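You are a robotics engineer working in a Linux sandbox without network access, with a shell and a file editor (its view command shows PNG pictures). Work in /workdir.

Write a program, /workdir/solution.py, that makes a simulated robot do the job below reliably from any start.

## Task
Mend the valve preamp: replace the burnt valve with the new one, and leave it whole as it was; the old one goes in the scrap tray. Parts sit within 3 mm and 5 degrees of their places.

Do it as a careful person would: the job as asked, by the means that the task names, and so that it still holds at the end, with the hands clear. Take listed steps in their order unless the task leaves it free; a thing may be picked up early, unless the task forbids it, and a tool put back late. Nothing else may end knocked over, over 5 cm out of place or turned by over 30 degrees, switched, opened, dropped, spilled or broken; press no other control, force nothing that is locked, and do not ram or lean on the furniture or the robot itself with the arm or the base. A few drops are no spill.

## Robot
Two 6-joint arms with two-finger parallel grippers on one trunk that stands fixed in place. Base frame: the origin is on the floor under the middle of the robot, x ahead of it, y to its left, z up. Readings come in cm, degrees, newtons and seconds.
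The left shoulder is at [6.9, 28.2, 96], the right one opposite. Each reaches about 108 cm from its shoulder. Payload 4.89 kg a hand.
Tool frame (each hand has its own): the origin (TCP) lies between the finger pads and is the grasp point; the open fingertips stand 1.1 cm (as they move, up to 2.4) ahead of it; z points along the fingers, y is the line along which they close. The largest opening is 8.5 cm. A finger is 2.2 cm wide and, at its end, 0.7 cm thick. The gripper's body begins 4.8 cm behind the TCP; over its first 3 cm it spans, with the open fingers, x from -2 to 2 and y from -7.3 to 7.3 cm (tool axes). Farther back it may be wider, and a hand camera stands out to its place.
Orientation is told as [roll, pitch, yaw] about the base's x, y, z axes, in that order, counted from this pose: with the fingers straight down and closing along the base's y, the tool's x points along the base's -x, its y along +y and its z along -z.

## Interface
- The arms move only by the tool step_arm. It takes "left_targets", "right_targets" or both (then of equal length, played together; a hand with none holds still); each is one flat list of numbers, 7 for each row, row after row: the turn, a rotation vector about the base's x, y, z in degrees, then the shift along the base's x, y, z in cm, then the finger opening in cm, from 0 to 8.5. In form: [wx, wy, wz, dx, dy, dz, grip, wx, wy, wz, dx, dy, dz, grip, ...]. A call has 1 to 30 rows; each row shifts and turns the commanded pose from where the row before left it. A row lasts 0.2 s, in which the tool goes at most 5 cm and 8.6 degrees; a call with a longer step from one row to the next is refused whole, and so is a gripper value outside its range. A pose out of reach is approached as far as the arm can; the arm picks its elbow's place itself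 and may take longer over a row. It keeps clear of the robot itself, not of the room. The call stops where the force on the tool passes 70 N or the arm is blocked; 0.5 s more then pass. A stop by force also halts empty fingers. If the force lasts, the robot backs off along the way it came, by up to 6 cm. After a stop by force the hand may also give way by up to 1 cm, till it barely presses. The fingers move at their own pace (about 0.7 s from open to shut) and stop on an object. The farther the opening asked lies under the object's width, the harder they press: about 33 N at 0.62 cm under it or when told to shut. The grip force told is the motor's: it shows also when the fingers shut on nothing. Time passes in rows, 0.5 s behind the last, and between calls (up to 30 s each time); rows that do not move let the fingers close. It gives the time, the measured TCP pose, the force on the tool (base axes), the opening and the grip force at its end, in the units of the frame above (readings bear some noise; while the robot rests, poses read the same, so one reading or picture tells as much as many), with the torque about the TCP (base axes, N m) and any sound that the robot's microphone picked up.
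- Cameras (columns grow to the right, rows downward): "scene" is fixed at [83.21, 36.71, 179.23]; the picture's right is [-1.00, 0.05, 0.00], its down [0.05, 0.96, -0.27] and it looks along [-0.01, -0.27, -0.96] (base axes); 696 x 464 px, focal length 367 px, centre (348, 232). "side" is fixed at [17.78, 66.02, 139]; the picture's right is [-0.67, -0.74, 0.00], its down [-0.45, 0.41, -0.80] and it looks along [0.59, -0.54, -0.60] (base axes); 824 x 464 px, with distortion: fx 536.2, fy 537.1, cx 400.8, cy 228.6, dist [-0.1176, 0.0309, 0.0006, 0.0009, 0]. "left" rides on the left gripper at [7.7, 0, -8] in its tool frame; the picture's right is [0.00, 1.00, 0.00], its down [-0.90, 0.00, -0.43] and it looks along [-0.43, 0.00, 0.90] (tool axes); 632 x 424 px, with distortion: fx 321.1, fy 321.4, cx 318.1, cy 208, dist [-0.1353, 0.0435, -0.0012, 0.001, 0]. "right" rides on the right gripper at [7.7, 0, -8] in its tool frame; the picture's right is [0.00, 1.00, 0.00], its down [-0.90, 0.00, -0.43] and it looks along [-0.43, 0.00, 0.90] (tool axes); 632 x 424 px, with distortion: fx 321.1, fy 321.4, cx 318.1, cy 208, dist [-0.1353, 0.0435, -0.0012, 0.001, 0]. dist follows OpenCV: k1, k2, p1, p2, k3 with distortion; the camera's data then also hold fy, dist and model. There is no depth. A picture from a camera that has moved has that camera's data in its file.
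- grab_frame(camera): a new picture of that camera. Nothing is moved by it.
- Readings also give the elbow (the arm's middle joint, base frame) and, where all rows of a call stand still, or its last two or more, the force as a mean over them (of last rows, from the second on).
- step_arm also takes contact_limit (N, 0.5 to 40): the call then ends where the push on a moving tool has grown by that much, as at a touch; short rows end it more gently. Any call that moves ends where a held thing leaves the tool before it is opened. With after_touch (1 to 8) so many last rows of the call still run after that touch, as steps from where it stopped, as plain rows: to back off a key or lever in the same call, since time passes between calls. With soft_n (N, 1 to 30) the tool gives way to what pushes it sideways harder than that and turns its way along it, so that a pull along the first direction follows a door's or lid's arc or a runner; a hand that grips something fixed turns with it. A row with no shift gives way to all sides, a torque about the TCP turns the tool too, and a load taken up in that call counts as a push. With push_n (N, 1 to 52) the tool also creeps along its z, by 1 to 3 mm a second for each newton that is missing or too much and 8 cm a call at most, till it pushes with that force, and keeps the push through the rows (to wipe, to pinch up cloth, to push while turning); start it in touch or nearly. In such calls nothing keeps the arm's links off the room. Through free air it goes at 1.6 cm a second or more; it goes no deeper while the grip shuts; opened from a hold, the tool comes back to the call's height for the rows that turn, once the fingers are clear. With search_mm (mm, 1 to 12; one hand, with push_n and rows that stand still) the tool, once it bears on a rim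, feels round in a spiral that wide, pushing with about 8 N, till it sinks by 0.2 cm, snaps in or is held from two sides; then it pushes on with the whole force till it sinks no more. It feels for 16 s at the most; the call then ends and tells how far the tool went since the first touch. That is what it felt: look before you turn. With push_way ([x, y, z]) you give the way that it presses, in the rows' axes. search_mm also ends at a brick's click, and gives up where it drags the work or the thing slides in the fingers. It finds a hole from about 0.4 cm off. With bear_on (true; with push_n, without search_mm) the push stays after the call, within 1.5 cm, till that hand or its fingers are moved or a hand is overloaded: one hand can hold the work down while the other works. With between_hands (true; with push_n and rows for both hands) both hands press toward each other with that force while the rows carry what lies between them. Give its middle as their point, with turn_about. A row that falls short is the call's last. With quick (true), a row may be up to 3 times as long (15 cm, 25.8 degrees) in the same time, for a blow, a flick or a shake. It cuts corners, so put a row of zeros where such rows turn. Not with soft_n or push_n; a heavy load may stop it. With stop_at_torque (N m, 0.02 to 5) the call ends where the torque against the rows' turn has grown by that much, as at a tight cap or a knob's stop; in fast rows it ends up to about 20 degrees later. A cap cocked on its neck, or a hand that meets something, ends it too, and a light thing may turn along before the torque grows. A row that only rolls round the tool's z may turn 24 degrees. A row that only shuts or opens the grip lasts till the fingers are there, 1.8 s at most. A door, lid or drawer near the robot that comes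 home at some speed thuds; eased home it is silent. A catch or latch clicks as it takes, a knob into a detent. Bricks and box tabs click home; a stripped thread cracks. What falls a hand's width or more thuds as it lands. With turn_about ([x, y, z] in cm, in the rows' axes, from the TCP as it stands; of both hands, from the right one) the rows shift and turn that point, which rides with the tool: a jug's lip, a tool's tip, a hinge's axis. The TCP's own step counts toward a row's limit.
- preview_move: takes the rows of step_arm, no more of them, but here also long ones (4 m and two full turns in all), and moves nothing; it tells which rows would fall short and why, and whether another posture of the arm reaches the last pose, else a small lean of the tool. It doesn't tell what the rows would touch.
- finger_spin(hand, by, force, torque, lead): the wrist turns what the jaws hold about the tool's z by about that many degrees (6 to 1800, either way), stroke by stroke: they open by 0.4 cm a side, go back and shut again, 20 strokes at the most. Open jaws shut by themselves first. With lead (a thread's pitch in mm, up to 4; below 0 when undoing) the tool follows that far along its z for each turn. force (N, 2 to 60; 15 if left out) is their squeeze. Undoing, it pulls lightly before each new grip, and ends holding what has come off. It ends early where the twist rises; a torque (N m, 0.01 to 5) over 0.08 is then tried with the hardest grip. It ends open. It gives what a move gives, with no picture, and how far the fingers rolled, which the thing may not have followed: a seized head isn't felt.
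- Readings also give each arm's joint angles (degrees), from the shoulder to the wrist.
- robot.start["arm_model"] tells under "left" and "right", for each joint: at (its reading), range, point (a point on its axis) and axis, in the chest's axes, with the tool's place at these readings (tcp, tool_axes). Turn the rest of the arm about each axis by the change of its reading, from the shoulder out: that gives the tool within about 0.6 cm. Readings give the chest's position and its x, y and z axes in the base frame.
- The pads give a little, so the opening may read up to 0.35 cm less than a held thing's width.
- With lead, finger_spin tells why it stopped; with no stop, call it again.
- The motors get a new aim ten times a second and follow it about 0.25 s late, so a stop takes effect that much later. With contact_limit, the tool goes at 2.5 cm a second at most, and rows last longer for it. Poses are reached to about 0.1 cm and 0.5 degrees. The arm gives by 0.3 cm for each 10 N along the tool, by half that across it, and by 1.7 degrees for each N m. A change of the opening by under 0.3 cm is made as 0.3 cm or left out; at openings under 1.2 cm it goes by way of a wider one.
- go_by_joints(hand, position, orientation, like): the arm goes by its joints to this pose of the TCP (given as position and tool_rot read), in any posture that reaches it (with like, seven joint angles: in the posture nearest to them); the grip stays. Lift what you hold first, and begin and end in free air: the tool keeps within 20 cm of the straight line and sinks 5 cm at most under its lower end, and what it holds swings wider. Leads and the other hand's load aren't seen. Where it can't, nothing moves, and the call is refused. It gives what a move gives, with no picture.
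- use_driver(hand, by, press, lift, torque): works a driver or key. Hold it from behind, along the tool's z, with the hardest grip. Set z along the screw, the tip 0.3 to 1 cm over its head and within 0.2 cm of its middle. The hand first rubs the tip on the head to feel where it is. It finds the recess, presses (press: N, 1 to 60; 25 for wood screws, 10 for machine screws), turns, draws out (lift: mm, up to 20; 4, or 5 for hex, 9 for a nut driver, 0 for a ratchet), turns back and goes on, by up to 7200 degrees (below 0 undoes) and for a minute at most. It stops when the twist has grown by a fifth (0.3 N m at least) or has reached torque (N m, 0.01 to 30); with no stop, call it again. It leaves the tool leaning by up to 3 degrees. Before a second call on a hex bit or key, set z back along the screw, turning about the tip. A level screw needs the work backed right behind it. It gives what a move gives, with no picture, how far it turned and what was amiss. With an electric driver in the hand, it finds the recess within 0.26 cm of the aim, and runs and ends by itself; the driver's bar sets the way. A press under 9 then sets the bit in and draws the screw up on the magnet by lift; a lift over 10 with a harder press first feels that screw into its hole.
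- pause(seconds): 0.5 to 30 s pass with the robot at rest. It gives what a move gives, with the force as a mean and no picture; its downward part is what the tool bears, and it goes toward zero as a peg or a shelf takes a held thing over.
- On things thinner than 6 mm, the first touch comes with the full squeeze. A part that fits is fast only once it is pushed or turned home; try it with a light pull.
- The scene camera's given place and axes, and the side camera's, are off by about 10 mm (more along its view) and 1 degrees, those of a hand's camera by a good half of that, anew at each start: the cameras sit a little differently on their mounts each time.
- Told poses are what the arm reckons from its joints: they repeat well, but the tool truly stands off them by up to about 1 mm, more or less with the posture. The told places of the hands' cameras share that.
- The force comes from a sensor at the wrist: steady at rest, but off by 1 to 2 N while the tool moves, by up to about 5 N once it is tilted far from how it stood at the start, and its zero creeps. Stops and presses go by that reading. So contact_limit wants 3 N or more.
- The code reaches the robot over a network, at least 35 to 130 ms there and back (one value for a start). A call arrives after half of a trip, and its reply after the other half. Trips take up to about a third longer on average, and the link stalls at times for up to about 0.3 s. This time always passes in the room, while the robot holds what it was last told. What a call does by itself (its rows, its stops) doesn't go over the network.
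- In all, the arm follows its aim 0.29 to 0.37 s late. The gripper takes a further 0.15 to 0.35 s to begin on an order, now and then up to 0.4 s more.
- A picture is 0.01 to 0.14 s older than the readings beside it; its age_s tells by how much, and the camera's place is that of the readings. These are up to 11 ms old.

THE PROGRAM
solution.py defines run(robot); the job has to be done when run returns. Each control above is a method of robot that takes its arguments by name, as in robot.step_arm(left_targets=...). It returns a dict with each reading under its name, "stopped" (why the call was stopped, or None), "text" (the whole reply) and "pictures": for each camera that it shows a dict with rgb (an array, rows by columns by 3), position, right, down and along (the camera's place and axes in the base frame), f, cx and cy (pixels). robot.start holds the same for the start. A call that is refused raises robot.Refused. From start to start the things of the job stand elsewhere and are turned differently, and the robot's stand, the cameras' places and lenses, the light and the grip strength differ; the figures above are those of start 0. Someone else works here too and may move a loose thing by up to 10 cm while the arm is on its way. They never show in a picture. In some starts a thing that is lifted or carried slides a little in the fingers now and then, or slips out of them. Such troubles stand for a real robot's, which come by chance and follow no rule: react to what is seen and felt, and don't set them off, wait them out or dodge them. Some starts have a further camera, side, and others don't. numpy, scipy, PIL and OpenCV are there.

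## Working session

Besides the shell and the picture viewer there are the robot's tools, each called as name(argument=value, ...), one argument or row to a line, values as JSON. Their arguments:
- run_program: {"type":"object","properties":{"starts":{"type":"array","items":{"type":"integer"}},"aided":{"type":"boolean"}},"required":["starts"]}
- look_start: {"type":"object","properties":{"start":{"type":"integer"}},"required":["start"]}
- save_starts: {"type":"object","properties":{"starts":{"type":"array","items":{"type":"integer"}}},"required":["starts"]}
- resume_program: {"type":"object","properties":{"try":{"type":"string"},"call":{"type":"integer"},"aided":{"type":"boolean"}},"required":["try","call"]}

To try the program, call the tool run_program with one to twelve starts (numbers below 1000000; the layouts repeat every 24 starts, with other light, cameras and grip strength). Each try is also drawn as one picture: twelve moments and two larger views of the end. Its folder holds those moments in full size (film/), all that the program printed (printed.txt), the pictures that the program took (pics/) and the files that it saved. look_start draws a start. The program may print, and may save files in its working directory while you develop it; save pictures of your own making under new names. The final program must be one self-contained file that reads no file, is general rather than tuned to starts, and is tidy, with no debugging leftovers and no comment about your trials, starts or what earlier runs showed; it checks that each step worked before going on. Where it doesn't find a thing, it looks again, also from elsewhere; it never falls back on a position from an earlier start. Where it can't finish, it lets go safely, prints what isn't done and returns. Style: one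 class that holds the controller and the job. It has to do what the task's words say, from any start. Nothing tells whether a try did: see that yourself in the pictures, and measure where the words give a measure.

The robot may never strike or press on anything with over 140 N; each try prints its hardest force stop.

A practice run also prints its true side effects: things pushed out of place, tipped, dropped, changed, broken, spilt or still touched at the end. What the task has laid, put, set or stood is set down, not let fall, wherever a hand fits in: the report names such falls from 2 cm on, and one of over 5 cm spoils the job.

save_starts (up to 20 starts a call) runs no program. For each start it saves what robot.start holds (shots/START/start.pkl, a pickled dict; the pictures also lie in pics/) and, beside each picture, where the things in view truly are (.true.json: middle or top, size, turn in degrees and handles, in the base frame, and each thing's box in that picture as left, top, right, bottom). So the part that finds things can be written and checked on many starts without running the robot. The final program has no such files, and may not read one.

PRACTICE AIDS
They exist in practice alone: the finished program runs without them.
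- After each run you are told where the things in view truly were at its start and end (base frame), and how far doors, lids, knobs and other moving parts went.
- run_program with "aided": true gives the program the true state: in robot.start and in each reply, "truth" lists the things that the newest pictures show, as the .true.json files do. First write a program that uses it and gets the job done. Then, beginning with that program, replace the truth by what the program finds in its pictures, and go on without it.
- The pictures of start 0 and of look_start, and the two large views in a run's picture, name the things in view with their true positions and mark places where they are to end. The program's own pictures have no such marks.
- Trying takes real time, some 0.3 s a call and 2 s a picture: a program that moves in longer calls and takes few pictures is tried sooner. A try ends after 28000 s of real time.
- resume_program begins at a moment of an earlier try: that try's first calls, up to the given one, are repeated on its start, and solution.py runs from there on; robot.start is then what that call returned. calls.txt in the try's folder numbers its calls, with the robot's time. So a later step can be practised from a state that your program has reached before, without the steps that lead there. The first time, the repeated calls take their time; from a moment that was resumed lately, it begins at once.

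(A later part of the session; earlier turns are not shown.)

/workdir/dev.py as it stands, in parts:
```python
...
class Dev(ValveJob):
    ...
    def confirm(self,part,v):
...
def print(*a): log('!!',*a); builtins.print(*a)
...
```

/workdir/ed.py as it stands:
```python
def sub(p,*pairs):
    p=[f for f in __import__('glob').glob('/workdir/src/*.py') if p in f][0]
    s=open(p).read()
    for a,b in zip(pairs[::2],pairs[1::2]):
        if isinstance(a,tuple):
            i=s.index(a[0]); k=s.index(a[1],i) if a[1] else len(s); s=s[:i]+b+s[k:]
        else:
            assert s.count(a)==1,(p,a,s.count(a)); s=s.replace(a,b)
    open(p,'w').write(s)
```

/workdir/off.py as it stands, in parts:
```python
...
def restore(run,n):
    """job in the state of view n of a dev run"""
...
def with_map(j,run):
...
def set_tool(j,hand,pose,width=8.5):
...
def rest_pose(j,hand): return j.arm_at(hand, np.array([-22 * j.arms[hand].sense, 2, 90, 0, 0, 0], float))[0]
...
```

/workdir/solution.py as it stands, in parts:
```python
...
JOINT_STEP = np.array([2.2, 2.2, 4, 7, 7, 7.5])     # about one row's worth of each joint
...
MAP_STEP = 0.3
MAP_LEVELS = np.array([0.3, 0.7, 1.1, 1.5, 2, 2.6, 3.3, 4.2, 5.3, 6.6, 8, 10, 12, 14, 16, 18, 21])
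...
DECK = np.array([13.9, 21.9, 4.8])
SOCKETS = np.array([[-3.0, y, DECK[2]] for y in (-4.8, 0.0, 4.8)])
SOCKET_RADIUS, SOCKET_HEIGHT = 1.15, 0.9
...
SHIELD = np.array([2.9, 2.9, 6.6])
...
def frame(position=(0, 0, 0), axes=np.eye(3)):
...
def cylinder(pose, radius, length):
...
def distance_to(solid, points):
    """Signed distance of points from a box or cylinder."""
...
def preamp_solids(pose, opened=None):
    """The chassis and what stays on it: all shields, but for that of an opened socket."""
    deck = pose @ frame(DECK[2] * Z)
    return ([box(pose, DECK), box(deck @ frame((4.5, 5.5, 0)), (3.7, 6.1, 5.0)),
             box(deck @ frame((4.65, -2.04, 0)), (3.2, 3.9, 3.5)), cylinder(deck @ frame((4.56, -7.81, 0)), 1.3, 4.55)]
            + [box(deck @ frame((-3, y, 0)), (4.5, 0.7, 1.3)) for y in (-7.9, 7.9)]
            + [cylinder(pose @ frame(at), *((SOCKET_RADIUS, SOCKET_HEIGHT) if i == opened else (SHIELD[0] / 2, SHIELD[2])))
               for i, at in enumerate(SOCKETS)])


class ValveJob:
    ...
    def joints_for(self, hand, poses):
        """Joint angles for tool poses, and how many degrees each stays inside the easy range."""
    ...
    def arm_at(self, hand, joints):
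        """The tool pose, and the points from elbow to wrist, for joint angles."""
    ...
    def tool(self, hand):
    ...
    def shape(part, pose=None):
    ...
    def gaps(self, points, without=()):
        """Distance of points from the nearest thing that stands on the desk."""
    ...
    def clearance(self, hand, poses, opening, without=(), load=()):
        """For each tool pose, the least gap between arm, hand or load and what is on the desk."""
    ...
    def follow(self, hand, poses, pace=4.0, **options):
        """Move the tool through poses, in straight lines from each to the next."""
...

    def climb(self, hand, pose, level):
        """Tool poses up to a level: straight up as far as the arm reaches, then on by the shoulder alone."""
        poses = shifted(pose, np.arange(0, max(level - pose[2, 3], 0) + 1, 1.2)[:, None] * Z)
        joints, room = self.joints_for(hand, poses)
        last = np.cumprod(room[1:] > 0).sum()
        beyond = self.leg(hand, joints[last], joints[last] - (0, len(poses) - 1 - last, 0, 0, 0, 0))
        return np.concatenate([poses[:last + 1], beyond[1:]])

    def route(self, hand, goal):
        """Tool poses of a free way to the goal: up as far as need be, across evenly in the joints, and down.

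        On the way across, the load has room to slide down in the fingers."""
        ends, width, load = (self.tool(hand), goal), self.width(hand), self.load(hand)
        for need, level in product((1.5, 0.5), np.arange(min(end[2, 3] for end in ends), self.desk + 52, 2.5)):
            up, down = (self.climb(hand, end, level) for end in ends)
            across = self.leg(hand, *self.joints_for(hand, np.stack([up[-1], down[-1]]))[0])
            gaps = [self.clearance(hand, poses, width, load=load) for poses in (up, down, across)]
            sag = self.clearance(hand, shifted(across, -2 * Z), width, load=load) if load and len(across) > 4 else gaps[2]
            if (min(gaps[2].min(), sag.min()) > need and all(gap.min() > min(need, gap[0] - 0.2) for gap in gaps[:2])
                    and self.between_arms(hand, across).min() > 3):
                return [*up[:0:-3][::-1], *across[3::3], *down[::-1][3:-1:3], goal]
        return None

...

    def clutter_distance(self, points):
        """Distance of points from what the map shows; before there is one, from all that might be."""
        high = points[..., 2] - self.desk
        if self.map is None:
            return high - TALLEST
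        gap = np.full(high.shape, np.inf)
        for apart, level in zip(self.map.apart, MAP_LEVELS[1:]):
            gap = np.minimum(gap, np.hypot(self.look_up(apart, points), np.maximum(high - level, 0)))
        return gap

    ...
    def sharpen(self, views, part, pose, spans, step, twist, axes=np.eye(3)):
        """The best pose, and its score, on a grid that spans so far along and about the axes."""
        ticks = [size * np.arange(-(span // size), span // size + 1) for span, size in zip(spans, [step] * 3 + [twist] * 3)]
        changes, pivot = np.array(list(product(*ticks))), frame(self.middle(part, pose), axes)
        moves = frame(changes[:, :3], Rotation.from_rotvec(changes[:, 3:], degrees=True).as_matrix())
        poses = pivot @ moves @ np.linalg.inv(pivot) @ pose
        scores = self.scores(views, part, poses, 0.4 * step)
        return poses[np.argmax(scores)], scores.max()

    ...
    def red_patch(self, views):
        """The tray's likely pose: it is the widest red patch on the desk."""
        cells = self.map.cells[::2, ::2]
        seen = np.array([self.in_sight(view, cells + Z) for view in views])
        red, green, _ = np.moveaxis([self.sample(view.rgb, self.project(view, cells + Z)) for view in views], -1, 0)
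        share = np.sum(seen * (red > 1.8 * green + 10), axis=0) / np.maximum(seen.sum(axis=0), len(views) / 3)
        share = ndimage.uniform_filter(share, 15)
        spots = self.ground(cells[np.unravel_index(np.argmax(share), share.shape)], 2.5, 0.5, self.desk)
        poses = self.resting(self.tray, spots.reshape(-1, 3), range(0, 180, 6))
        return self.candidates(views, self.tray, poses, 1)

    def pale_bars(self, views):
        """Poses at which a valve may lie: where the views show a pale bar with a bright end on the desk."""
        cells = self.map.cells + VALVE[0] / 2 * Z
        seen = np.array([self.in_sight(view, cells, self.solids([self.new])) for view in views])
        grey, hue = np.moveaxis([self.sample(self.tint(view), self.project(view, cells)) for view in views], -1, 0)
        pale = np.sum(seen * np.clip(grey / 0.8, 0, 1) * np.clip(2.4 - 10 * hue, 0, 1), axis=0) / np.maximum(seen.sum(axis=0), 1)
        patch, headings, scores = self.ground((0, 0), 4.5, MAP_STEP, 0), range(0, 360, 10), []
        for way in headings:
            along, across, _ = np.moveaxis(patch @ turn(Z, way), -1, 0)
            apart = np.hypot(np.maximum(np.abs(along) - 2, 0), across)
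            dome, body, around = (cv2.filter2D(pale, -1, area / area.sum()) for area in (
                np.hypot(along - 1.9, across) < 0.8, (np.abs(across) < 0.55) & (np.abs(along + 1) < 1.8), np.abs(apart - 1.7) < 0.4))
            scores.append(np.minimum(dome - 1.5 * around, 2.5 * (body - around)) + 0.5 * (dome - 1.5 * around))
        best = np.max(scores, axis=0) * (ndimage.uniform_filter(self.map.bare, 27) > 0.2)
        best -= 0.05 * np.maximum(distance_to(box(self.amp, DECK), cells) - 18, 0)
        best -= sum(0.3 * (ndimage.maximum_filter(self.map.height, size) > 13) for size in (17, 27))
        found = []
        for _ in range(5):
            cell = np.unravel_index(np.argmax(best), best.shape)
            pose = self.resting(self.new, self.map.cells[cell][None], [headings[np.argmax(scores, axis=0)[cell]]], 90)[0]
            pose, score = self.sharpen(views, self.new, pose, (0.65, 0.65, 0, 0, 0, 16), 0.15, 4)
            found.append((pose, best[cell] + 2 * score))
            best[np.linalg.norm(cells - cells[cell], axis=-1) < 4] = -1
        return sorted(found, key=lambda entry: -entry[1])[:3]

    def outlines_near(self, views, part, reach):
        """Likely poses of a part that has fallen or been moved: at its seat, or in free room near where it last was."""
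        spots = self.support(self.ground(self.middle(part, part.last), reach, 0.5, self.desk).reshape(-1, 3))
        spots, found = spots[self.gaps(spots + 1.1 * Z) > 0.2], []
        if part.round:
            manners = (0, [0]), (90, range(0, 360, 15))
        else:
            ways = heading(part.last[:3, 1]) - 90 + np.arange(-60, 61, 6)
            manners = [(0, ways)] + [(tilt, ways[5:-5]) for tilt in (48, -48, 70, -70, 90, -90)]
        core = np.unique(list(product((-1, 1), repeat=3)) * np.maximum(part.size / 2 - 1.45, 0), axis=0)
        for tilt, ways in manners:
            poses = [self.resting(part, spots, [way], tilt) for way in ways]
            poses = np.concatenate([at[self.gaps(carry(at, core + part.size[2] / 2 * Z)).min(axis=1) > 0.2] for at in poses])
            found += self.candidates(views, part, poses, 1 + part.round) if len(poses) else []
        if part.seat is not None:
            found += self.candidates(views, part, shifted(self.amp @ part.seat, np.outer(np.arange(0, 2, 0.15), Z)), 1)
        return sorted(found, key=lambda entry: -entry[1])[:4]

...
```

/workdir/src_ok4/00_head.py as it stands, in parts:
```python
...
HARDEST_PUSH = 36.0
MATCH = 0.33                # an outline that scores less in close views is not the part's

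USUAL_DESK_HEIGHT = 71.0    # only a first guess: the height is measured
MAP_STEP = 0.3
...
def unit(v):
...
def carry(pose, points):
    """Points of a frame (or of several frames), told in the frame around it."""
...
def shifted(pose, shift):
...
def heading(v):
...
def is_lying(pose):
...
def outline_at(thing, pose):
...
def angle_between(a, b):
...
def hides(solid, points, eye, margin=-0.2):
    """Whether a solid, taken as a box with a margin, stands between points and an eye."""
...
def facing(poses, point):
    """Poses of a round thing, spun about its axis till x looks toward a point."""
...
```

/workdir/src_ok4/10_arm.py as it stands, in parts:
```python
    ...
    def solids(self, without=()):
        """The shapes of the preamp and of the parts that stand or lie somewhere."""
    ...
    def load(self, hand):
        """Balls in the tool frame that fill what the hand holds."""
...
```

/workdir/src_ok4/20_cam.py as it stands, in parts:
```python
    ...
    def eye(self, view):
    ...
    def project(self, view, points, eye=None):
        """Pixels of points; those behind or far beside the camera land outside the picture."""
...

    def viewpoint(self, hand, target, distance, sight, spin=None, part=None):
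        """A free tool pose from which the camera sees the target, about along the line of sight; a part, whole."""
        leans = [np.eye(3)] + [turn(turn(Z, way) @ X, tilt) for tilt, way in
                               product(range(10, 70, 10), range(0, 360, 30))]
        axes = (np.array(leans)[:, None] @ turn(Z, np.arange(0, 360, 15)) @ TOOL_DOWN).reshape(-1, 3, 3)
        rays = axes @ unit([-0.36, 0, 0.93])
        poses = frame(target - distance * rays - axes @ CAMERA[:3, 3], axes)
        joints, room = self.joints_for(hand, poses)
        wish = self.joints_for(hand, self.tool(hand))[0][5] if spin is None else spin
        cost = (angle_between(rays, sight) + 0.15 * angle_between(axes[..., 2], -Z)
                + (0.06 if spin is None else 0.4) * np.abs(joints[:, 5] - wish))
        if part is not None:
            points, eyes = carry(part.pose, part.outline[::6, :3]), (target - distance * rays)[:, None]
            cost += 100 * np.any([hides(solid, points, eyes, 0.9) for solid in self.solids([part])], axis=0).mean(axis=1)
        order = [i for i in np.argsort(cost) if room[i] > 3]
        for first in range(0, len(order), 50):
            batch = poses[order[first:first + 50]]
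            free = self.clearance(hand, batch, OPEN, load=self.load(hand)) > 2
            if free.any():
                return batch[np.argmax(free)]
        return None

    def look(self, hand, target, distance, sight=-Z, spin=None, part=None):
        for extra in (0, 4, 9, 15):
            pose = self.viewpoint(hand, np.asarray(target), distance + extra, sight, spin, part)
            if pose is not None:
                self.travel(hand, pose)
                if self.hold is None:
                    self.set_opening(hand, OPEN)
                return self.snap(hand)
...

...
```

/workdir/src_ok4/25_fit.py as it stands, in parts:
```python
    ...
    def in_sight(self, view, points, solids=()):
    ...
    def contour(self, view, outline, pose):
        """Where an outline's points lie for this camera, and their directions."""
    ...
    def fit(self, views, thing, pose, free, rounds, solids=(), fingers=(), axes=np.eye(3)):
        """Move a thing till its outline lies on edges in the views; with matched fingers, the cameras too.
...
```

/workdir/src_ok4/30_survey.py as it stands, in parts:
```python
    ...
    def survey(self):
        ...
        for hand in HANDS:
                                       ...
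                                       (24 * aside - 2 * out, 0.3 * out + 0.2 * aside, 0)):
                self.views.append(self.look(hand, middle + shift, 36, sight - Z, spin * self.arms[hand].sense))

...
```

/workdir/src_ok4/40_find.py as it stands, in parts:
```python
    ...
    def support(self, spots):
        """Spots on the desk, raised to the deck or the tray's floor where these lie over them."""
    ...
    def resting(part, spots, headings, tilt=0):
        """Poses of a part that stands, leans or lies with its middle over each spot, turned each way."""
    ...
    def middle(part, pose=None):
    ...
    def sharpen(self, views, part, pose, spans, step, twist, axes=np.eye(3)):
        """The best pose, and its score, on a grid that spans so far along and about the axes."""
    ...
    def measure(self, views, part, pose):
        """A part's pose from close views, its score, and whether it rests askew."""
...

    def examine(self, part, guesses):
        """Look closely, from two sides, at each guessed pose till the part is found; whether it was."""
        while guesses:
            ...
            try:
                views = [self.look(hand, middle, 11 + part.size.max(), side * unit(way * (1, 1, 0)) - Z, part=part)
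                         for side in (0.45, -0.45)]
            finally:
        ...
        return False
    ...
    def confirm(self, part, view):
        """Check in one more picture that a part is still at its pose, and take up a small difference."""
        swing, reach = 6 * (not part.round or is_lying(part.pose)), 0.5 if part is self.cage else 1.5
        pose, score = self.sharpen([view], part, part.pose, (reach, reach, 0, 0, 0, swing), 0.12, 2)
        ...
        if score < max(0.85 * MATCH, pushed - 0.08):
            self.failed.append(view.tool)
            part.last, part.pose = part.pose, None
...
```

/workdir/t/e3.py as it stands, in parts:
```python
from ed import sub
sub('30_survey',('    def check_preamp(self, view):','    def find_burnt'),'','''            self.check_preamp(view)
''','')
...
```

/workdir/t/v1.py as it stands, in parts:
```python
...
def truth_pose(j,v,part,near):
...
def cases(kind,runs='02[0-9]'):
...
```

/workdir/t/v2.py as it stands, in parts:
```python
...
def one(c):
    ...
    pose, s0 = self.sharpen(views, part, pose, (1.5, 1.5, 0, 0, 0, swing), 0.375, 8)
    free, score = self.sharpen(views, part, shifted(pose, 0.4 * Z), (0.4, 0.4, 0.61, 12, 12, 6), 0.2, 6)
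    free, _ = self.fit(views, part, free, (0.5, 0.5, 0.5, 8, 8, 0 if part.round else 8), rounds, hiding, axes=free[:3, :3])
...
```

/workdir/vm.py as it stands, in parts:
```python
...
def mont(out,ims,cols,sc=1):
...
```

```bash
cd /workdir && cat > t/v3.py <<'EOF'
from off import *
R=pickle.load(open('t/v2.pkl','rb'))
print('false:',sorted([round(max(r[8]),2) for r in R if not r[3]]), sorted([round(max(r[6],r[7]),2) for r in R if not r[3]]))
ims=[]
for run,ns in (('025_start93',(16,17,34,35)),('021_start65',(16,17)),('021_start69',(16,17))):
    for n in ns:
        j,v=restore(run,n); im=(255*(v.rgb/255)**.8).astype('u1'); c=j.project(v,j.middle(j.new)[None])[0].astype(int)
        x,y=np.clip(c-80,0,(472,264)); ims.append(im[y:y+160,x:x+160].copy())
mont('v/a.png',ims,4,2.2)
EOF
./py t/v3.py
```

```text
false: [np.float64(0.08), np.float64(0.09), np.float64(0.11), np.float64(0.16), np.float64(0.16), np.float64(0.16), np.float64(0.16), np.float64(0.17), np.float64(0.17), np.float64(0.18), np.float64(0.18), np.float64(0.18), np.float64(0.2), np.float64(0.21), np.float64(0.21), np.float64(0.21), np.float64(0.22)] [np.float64(0.08), np.float64(0.1), np.float64(0.11), np.float64(0.13), np.float64(0.16), np.float64(0.16), np.float64(0.17), np.float64(0.17), np.float64(0.18), np.float64(0.18), np.float64(0.18), np.float64(0.19), np.float64(0.19), np.float64(0.2), np.float64(0.21), np.float64(0.22), np.float64(0.24)]
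```

View /workdir/v/a.png

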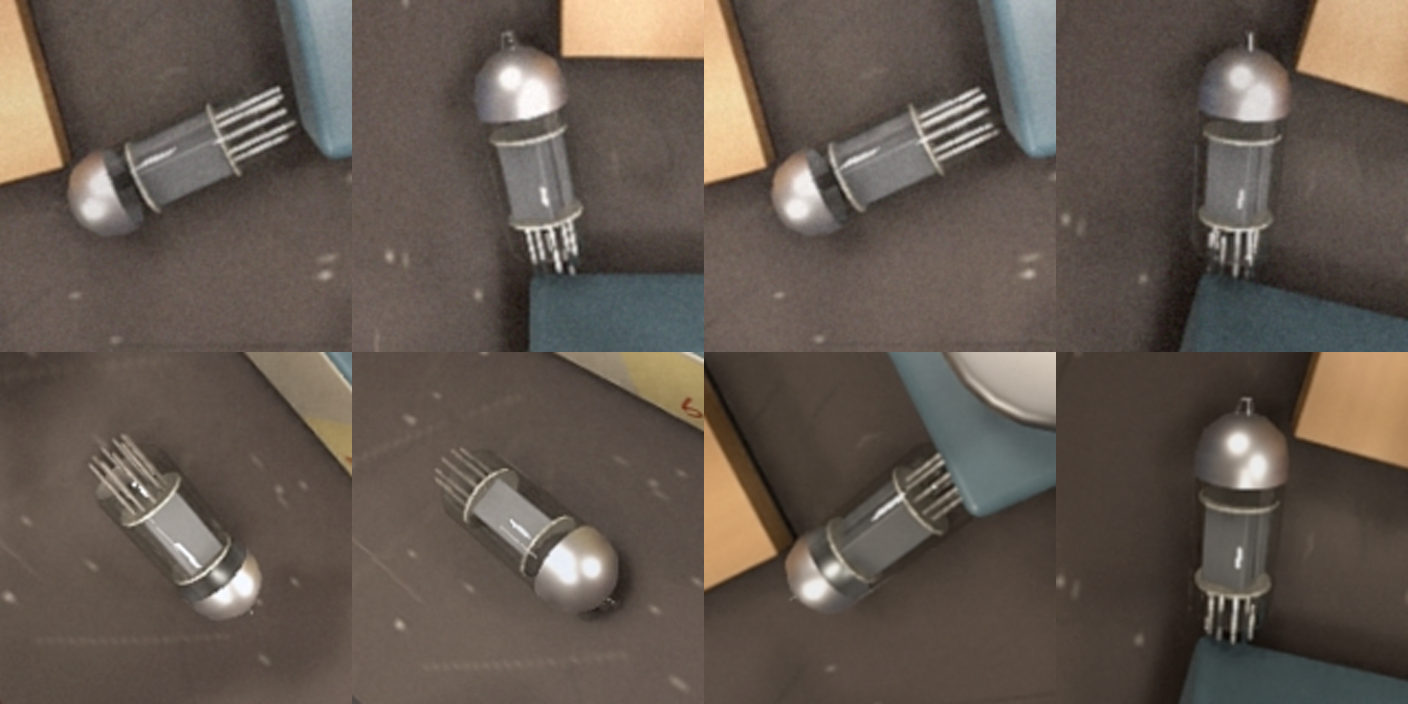

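```bash
cd /workdir && cat > t/v4.py <<'EOF'
import sys; sys.path.insert(0,'t')
from v1 import *
from multiprocessing import Pool
def one(c):
    run,name,n,l=c
    j,v=restore(run,n); part=[p for p in j.parts if p.name==name][0]
    if part.pose is None or part.seated: return None
    t=truth_pose(j,v,part,j.middle(part))
    if t is None: return None
    swing=6*(not part.round or is_lying(part.pose))
    near,sn=j.sharpen([v],part,part.pose,(.4,.4,0,0,0,swing),.12,2)
    far,sf=j.sharpen([v],part,part.pose,(1.5,1.5,0,0,0,swing),.12,2)
    pts=j.contour(v,outline_at(part,part.pose),facing(part.pose,j.eye(v)[:3,3]) if part.round else part.pose)[0]
    vis=j.in_sight(v,pts,j.solids([part])).mean()
    e=[np.linalg.norm((j.middle(part,p)-t['centre'])[:2]) for p in (part.pose,near,far)]
    return run,name,n,vis,sn,sf,*e
if __name__=='__main__':
    C=[c for c in cases('confirm') if c[1] in('new valve','burnt valve','shield')]
    R=[r for r in Pool(2).map(one,C) if r]
    for r in R:
        if r[3]<.8 or r[5]-r[4]>.005 and abs(r[7]-r[8])>.2 or r[5]<.33 or r[8]>.45: print(r[0],r[1][:3],r[2],'vis %.2f near %.2f far %.2f err %.2f %.2f %.2f'%r[3:])
    print(len(R))
EOF
time ./py t/v4.py
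```

```text
020_start55 bur 27 vis 1.00 near 0.34 far 0.51 err 0.73 0.33 0.03
020_start56 new 30 vis 1.00 near 0.35 far 0.52 err 0.75 0.43 0.11
020_start57 new 30 vis 1.00 near 0.43 far 0.49 err 0.29 0.16 0.68
020_start59 new 30 vis 1.00 near 0.24 far 0.50 err 0.73 0.39 0.05
020_start59 shi 45 vis 0.67 near 0.25 far 0.34 err 7.98 7.78 8.17
020_start59 shi 56 vis 1.00 near 0.05 far 0.07 err 17.48 16.97 16.48
020_start59 shi 62 vis 1.00 near 0.38 far 0.38 err 14.54 14.76 14.76
020_start61 new 30 vis 1.00 near 0.29 far 0.50 err 0.75 0.37 0.06
020_start62 shi 46 vis 0.85 near 0.14 far 0.33 err 2.92 2.54 3.29
020_start62 shi 47 vis 0.92 near 0.35 far 0.35 err 3.27 3.26 3.26
021_start71 new 28 vis 0.78 near 0.37 far 0.37 err 0.05 0.14 0.14
022_start77 new 30 vis 1.00 near 0.25 far 0.42 err 0.77 0.34 0.09
025_start93 bur 42 vis 1.00 near 0.30 far 0.63 err 0.80 0.46 0.16
025_start95 new 25 vis 0.78 near 0.33 far 0.38 err 0.15 0.12 0.71
025_start95 new 26 vis 0.58 near 0.23 far 0.23 err 0.78 0.66 0.66
296
real	0m19.224s
user	0m30.496s
sys	0m5.954s
```

```bash
cd /workdir && cat > t/e10.py <<'EOF'
import sys; sys.path.insert(0,'.')
from ed import sub
sub('20_cam',
('    def viewpoint(', '        leans = '), '''    def hidden(self, part, eyes, margin):
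        """For each of some eyes, the share of a part that other things hide from it."""
        points = carry(part.pose, part.outline[::6, :3])
        return np.any([hides(solid, points, eyes[:, None], margin) for solid in self.solids([part])], axis=0).mean(axis=1)

    def viewpoint(self, hand, target, distance, sight, spin=None, part=None, unlike=None):
        """A free tool pose from which the camera sees the target, about along the line of sight.

        If it can, it sees a given part whole, and from another side than in the view unlike."""
''',
('        if part is not None:\n            points, eyes', '        order = '), '''        if part is not None:
            cost += 100 * self.hidden(part, target - distance * rays, 0.9)
        if unlike is not None:
            cost += 2 * np.maximum(25 - angle_between(rays, target - unlike.told[:3, 3]), 0)
''',
'def look(self, hand, target, distance, sight=-Z, spin=None, part=None):', 'def look(self, hand, target, distance, sight=-Z, **wishes):',
'distance + extra, sight, spin, part)', 'distance + extra, sight, **wishes)')
sub('30_survey', 'sight - Z, spin * self.arms[hand].sense))', 'sight - Z, spin=spin * self.arms[hand].sense))')
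sub('40_find',
('        free, score = self.sharpen(views', '    def examine('), '''        free, _ = self.sharpen(views, part, shifted(pose, 0.4 * Z), (0.4, 0.4, 0.61, 12, 12, 6), 0.2, 6)
        leeway = 0.5, 0.5, 0.5, 8, 8, 0 if part.round else 8
        free, _ = self.fit(views, part, free, leeway, rounds, hiding, axes=free[:3, :3])
        lying, middle = part.round and is_lying(free), self.middle(part, free)
        spot = self.support(np.array([[*middle[:2], self.desk]]))
        level = self.resting(part, spot, [heading(free[:3, 2 if lying else 0])], 90 * lying)[0]
        differs = angle_between(level[:3, 2], free[:3, 2]) > 7 or abs(self.middle(part, level)[2] - middle[2]) > 0.5
        if differs:
            level, _ = self.sharpen(views, part, level, (0.81, 0.81, 0, 0, 0, 0), 0.2, 6)
        level, _ = self.fit(views, part, level, (0.5, 0.5, 0, 0, 0, 8 * bool(swing)), rounds, hiding)
        scores = [self.scores(views, part, at[None], 0.08)[0] for at in (free, level)]
        askew = differs and scores[0] > scores[1] + CLEARLY_BETTER
        return free if askew else level, max(scores), askew

''',
('            try:\n                views = [self.look(hand, middle, 11', '            finally'), '''            way, distance = 0.45 * unit(way * (1, 1, 0)), 11 + part.size.max()
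            try:
                views = [self.look(hand, middle, distance, way - Z, part=part)]
                views.append(self.look(hand, middle, distance, -way - Z, part=part, unlike=views[0]))
''',
('        swing, reach = 6 * (not part.round', '            self.failed.append(view.tool)'), '''        if self.hidden(part, view.told[None, :3, 3], -0.2)[0] > 0.35:
            return
        swing = 6 * (not part.round or is_lying(part.pose))
        pose, score = self.sharpen([view], part, part.pose, (0.5, 0.5, 0, 0, 0, swing), 0.12, 2)
        # Rings and bars repeat, so a part still matches fairly well when it has been pushed along its length.
        if part is self.cage:
            _, pushed = self.sharpen([view], part, pose, (0.25, 10, 0, 0, 0, 0), 0.12, 2, pose[:3, :3])
            score *= pushed < score + CLEARLY_BETTER
        else:
            moved, pushed = self.sharpen([view], part, part.pose, (1.5, 1.5, 0, 0, 0, swing), 0.12, 2)
            if pushed > score + CLEARLY_BETTER:
                pose, score = moved, pushed
        if score < 0.85 * MATCH:
''')
sub('00_head', '''is not the part's
''', '''is not the part's
CLEARLY_BETTER = 0.09       # by how much an unlikely pose has to outscore a likely one
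''')
EOF
python3 t/e10.py && cat > t/v5.py <<'EOF'
import sys; sys.path.insert(0,'t')
from v1 import *
from multiprocessing import Pool
def one(c):
    run,name,n,l=c
    j,v=restore(run,n); v2=restore(run,n+1)[1]; part=[p for p in j.parts if p.name==name][0]
    pose=part.pose
    if pose is None: return None
    part.pose=None
    t=truth_pose(j,v,part,j.middle(part,pose))
    if t is None: return None
    p,s,a=j.measure([v,v2],part,pose)
    return run,name,n,s,a,np.linalg.norm(j.middle(part,p)-t['centre']),t['tilt'],angle_between(p[:3,2],Z)
if __name__=='__main__':
    C=[c for c in cases('measure') if c[1]!='scrap tray' and not('021_start3'==c[0] and c[2]>70) or c[0][:3]=='025']
    R=[r for r in Pool(2).map(one,C) if r]
    for r in R:
        good=r[5]<.35 and abs(r[6]-r[7])<6
        if good and (r[3]<.38 or r[4]) or not good and r[3]>.27: print(r[0],r[1][:3],r[2],'%.2f %s err %.2f tilt %d/%.0f'%r[3:])
    print(len(R))
EOF
time ./py t/v5.py
```

```text
020_start57 new 16 0.40 True err 0.42 tilt 103/104
020_start58 shi 52 0.62 True err 0.05 tilt 1/1
020_start59 shi 38 0.38 True err 18.11 tilt 1/87
020_start59 shi 60 0.41 False err 16.22 tilt 1/90
020_start62 shi 39 0.38 False err 15.25 tilt 1/90
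020_start62 shi 44 0.40 False err 5.62 tilt 1/90
020_start62 shi 51 0.30 False err 16.96 tilt 1/90
020_start62 shi 56 0.28 False err 17.98 tilt 1/90
021_start3 cag 45 0.29 False err 1.36 tilt 50/0
021_start3 cag 54 0.28 False err 1.37 tilt 50/0
021_start3 cag 63 0.29 False err 1.32 tilt 50/0
022_start63 new 16 0.31 False err 0.24 tilt 90/90
022_start63 new 34 0.28 False err 0.23 tilt 90/90
022_start63 new 43 0.29 False err 0.27 tilt 90/90
023_start81 new 16 0.44 True err 0.32 tilt 103/105
025_start63 new 29 0.45 False err 0.39 tilt 90/90
025_start93 new 16 0.41 False err 0.37 tilt 90/90
025_start93 new 34 0.37 False err 0.39 tilt 90/90
025_start95 new 36 0.39 False err 0.63 tilt 90/90
118
real	0m35.609s
user	0m59.675s
sys	0m6.275s
```

```bash
cd /workdir && for n in shield cage "new valve" "burnt valve" "scrap tray"; do echo -n "$n: "; grep -h "confirm $n v" runs/02[2-5]*/log.txt | sed -E "s/.*confirm $n v[0-9]+ +//" | awk '$1+0>0 && $1 !~ /\[/ {print $1}' | sort -n | head -8 | tr '\n' ' '; echo; done; grep -n "MATCH" src/*.py; awk 'length>120{print FILENAME":"FNR": "length}' src/*.py | wc -l
```

```text
shield: 0.57 0.58 0.58 0.58 0.6 0.6 0.61 0.61 
cage: 0.34 0.37 0.39 0.4 0.4 0.4 0.41 0.41 
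new valve: 0.23 0.36 0.38 0.42 0.42 0.42 0.44 0.45 
burnt valve: 0.45 0.46 0.46 0.49 0.5 0.51 0.51 0.52 
scrap tray: 0.52 0.54 0.54 0.55 0.56 0.56 0.56 0.57 
src/00_head.py:26:MATCH = 0.33                # an outline that scores less in close views is not the part's
src/40_find.py:137:            if score > MATCH:
src/40_find.py:171:        if score < 0.85 * MATCH:
18
```

```bash
cd /workdir && cat > t/e11.py <<'EOF'
import sys; sys.path.insert(0,'.')
from ed import sub
sub('00_head', ('MATCH = 0.33', 'CLEARLY_BETTER'), '',
'CLEARLY_BETTER = 0.09       # by how much an unlikely pose has to outscore a likely one','CLEARLY_BETTER = 0.09       # by how much an outline at an unlikely pose has to outscore a likely one',
'lift=7.8, loose=0.25, press=1.6)','lift=7.8, loose=0.25, press=1.6, match=0.46)',
'press=0.0, lies=False):','press=0.0, lies=False, match=0.33):',
'lift=2.5, loose=0.1, press=0.0, lies=True)','lift=2.5, loose=0.1, lies=True)',
'not stood.\n','not stood;\n        match: the least score of its outline in close views.\n',
'press=press, lies=lies,','press=press, lies=lies, match=match,')
sub('40_find','score > MATCH','score > part.match','0.85 * MATCH','0.85 * part.match')
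EOF
python3 t/e11.py; awk 'length>120{print FILENAME":"FNR": "$0}' src/*.py
```

```text
src/00_head.py:230:             + [cylinder(pose @ frame(at), *((SOCKET_RADIUS, SOCKET_HEIGHT) if i == opened else (SHIELD[0] / 2, SHIELD[2])))
src/10_arm.py:197:             free = self.follow(hand, [shifted(before, (height - before[2, 3]) * way / way[2])], 0.25, contact_limit=limit)
src/10_arm.py:207:         return self.arm_at(hand, np.linspace(start, end, 1 + 3 * int(np.ceil(np.linalg.norm((end - start) / JOINT_STEP)))))[0]
src/10_arm.py:226:             sag = self.clearance(hand, shifted(across, -2 * Z), width, load=load) if load and len(across) > 4 else gaps[2]
src/20_cam.py:51:         return np.any([hides(solid, points, eyes[:, None], margin) for solid in self.solids([part])], axis=0).mean(axis=1)
src/35_map.py:47:             other = cv2.morphologyEx(np.uint8((hue > 0.11) | (grey > 0.5) | (grey < -0.9)), cv2.MORPH_OPEN, np.ones((2, 2)))
src/35_map.py:69:         grid.apart = [MAP_STEP * (cv2.distanceTransform(np.uint8(grid.height < level), cv2.DIST_L2, 5).clip(0.5, 200) - 0.5)
src/40_find.py:25:         ticks = [size * np.arange(-(span // size), span // size + 1) for span, size in zip(spans, [step] * 3 + [twist] * 3)]
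src/40_find.py:57:         pale = np.sum(seen * np.clip(grey / 0.8, 0, 1) * np.clip(2.4 - 10 * hue, 0, 1), axis=0) / np.maximum(seen.sum(axis=0), 1)
src/40_find.py:63:                 np.hypot(along - 1.9, across) < 0.8, (np.abs(across) < 0.55) & (np.abs(along + 1) < 1.8), np.abs(apart - 1.7) < 0.4))
src/40_find.py:71:             pose = self.resting(self.new, self.map.cells[cell][None], [headings[np.argmax(scores, axis=0)[cell]]], 90)[0]
src/40_find.py:89:             poses = np.concatenate([at[self.gaps(carry(at, core + part.size[2] / 2 * Z)).min(axis=1) > 0.2] for at in poses])
src/50_plan.py:5:         """Ways to hold a part, cheapest first: the tool's pose in its frame, the width held, the opening to come with."""
src/50_plan.py:31:         return [SimpleNamespace(part=self.cage, pose=pose, width=0.3, opening=1.3, pinch=True, cost=9.0) for pose in poses]
src/50_plan.py:107:         cells, lying = self.map.cells, part.lies or part.round and is_lying(part.last if part.pose is None else part.pose)
src/50_plan.py:114:                 crowding += np.maximum(12 - distance_to(self.shape(other), cells + Z), 0) * (0.3 if other.round else 0.1)
src/60_hand.py:159:                 self.follow(hand, [shifted(at, 0.3 * Z) for at in (self.tool(hand), shifted(start, -0.12 * unit(went)))])
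src/60_hand.py:175:         cost = angle_between(tools[:, :3, 2], -Z) + np.abs(joints[:, 5] - self.joints_for(hand, self.tool(hand))[0][5]) / 100
```

```bash
cd /workdir && cat > t/e12.py <<'EOF'
import sys; sys.path.insert(0,'.')
from ed import sub
sub('00_head',
'''    deck = pose @ frame(DECK[2] * Z)
''','''    deck, bare, shielded = pose @ frame(DECK[2] * Z), (SOCKET_RADIUS, SOCKET_HEIGHT), (SHIELD[0] / 2, SHIELD[2])
''',
('            + [cylinder(pose @ frame(at), *((SOCKET_R','\n\nclass'),'''            + [cylinder(pose @ frame(at), *(bare if i == opened else shielded)) for i, at in enumerate(SOCKETS)])
''')
sub('10_arm',
'''            free = self.follow(hand, [shifted(before, (height - before[2, 3]) * way / way[2])], 0.25, contact_limit=limit)
''','''            goal = shifted(before, (height - before[2, 3]) * way / way[2])
            free = self.follow(hand, [goal], pace=0.25, contact_limit=limit)
''',
('        return self.arm_at(hand, np.linspace(start, end, 1 + 3','\n    def climb'),'''        rows = int(np.ceil(np.linalg.norm((end - start) / JOINT_STEP)))
        return self.arm_at(hand, np.linspace(start, end, 1 + 3 * rows))[0]
''',
('            gaps = [self.clearance(hand, poses, width, load=load) for poses in (up, down, across)]','                    and self.between_arms'),
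'''            sagging = shifted(across, -2 * Z * bool(load and len(across) > 4))
            *upright, over = (self.clearance(hand, poses, width, load=load)
                              for poses in (up, down, np.concatenate([across, sagging])))
            if (over.min() > need and all(gap.min() > min(need, gap[0] - 0.2) for gap in upright)
''')
sub('20_cam',
('        points = carry(part.pose, part.outline[::6','\n    def viewpoint'),'''        points, solids = carry(part.pose, part.outline[::6, :3]), self.solids([part])
        return np.any([hides(solid, points, eyes[:, None], margin) for solid in solids], axis=0).mean(axis=1)
''')
sub('35_map',
('            other = cv2.morphologyEx(np.uint8((hue','            eye = '),'''            other = np.float32((hue > 0.11) | (grey > 0.5) | (grey < -0.9))
            other = cv2.morphologyEx(other, cv2.MORPH_OPEN, np.ones((2, 2)))
            clear = 1 - cv2.morphologyEx(other, cv2.MORPH_CLOSE, np.ones((7, 7)))
''',
('        grid.apart = [MAP_STEP','\n    def clutter'),'''        steps = [cv2.distanceTransform(np.uint8(grid.height < level), cv2.DIST_L2, 5) for level in MAP_LEVELS[1:]]
        grid.apart = MAP_STEP * (np.clip(steps, 0.5, 200) - 0.5)
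''')
sub('40_find',
('        ticks = [size * np.arange(-(span','        changes, pivot'),'''        sizes = [step] * 3 + [twist] * 3
        ticks = [size * np.arange(-(span // size), span // size + 1) for span, size in zip(spans, sizes)]
''',
('        pale = np.sum(seen * np.clip(grey','        patch, headings'),'''        pale = np.clip(grey / 0.8, 0, 1) * np.clip(2.4 - 10 * hue, 0, 1)
        pale = np.sum(seen * pale, axis=0) / np.maximum(seen.sum(axis=0), 1)
''',
('            dome, body, around = (cv2','            scores.append(np.minimum(dome'),'''            areas = (np.hypot(along - 1.9, across) < 0.8, (np.abs(across) < 0.55) & (np.abs(along + 1) < 1.8),
                     np.abs(apart - 1.7) < 0.4)
            end, body, around = (cv2.filter2D(pale, -1, area / area.sum()) for area in areas)
''',
'np.minimum(dome - 1.5 * around, 2.5 * (body - around)) + 0.5 * (dome - 1.5 * around)','np.minimum(end - 1.5 * around, 2.5 * (body - around)) + 0.5 * (end - 1.5 * around)',
'''            pose = self.resting(self.new, self.map.cells[cell][None], [headings[np.argmax(scores, axis=0)[cell]]], 90)[0]
''','''            way = headings[np.argmax(scores, axis=0)[cell]]
            pose = self.resting(self.new, self.map.cells[cell][None], [way], 90)[0]
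''',
'''np.maximum(part.size / 2 - 1.45, 0), axis=0)
''','''np.maximum(part.size / 2 - 1.45, 0), axis=0)
        core = core + part.size[2] / 2 * Z
''',
'carry(at, core + part.size[2] / 2 * Z)','carry(at, core)')
sub('50_plan',
"Ways to hold a part, cheapest first: the tool's pose in its frame, the width held, the opening to come with.","Ways to hold a part, cheapest first: the tool's pose in its frame, the width held, the opening before.",
'''pinch=True, cost=9.0) for pose in poses]''','''pinch=True, cost=9.0)
                for pose in poses]''',
'''        cells, lying = self.map.cells, part.lies or part.round and is_lying(part.last if part.pose is None else part.pose)
''','''        cells = self.map.cells
        lying = part.lies or part.round and is_lying(part.last if part.pose is None else part.pose)
''',
'''                crowding += np.maximum(12 - distance_to(self.shape(other), cells + Z), 0) * (0.3 if other.round else 0.1)
''','''                nearness = np.maximum(12 - distance_to(self.shape(other), cells + Z), 0)
                crowding += nearness * (0.3 if other.round else 0.1)
''')
sub('60_hand',
'''                self.follow(hand, [shifted(at, 0.3 * Z) for at in (self.tool(hand), shifted(start, -0.12 * unit(went)))])
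''','''                other_side = shifted(start, -0.12 * unit(went))
                self.follow(hand, [shifted(at, 0.3 * Z) for at in (self.tool(hand), other_side)])
''',
'''        cost = angle_between(tools[:, :3, 2], -Z) + np.abs(joints[:, 5] - self.joints_for(hand, self.tool(hand))[0][5]) / 100
''','''        twist = np.abs(joints[:, 5] - self.joints_for(hand, self.tool(hand))[0][5])
        cost = angle_between(tools[:, :3, 2], -Z) + twist / 100
''')
EOF
python3 t/e12.py; awk 'length>120{print FILENAME":"FNR": "$0}' src/*.py; cat src/*.py dev.py > solution.py; ./py -c "
from off import *
j,v=restore('025_start95',25); with_map(j,'025_start95'); print(j.map.apart.dtype, j.map.apart.shape, j.gaps(np.array([[70,0,73.]])))
set_tool(j,'right',v.tool); set_tool(j,'left',rest_pose(j,'left')); print(len(j.route('right',rest_pose(j,'right'))))
j.confirm(j.new,v); print(j.middle(j.new))"
```

```text
float32 (16, 321, 321) [7.52]
46
[96.97  1.33 72.05]
```

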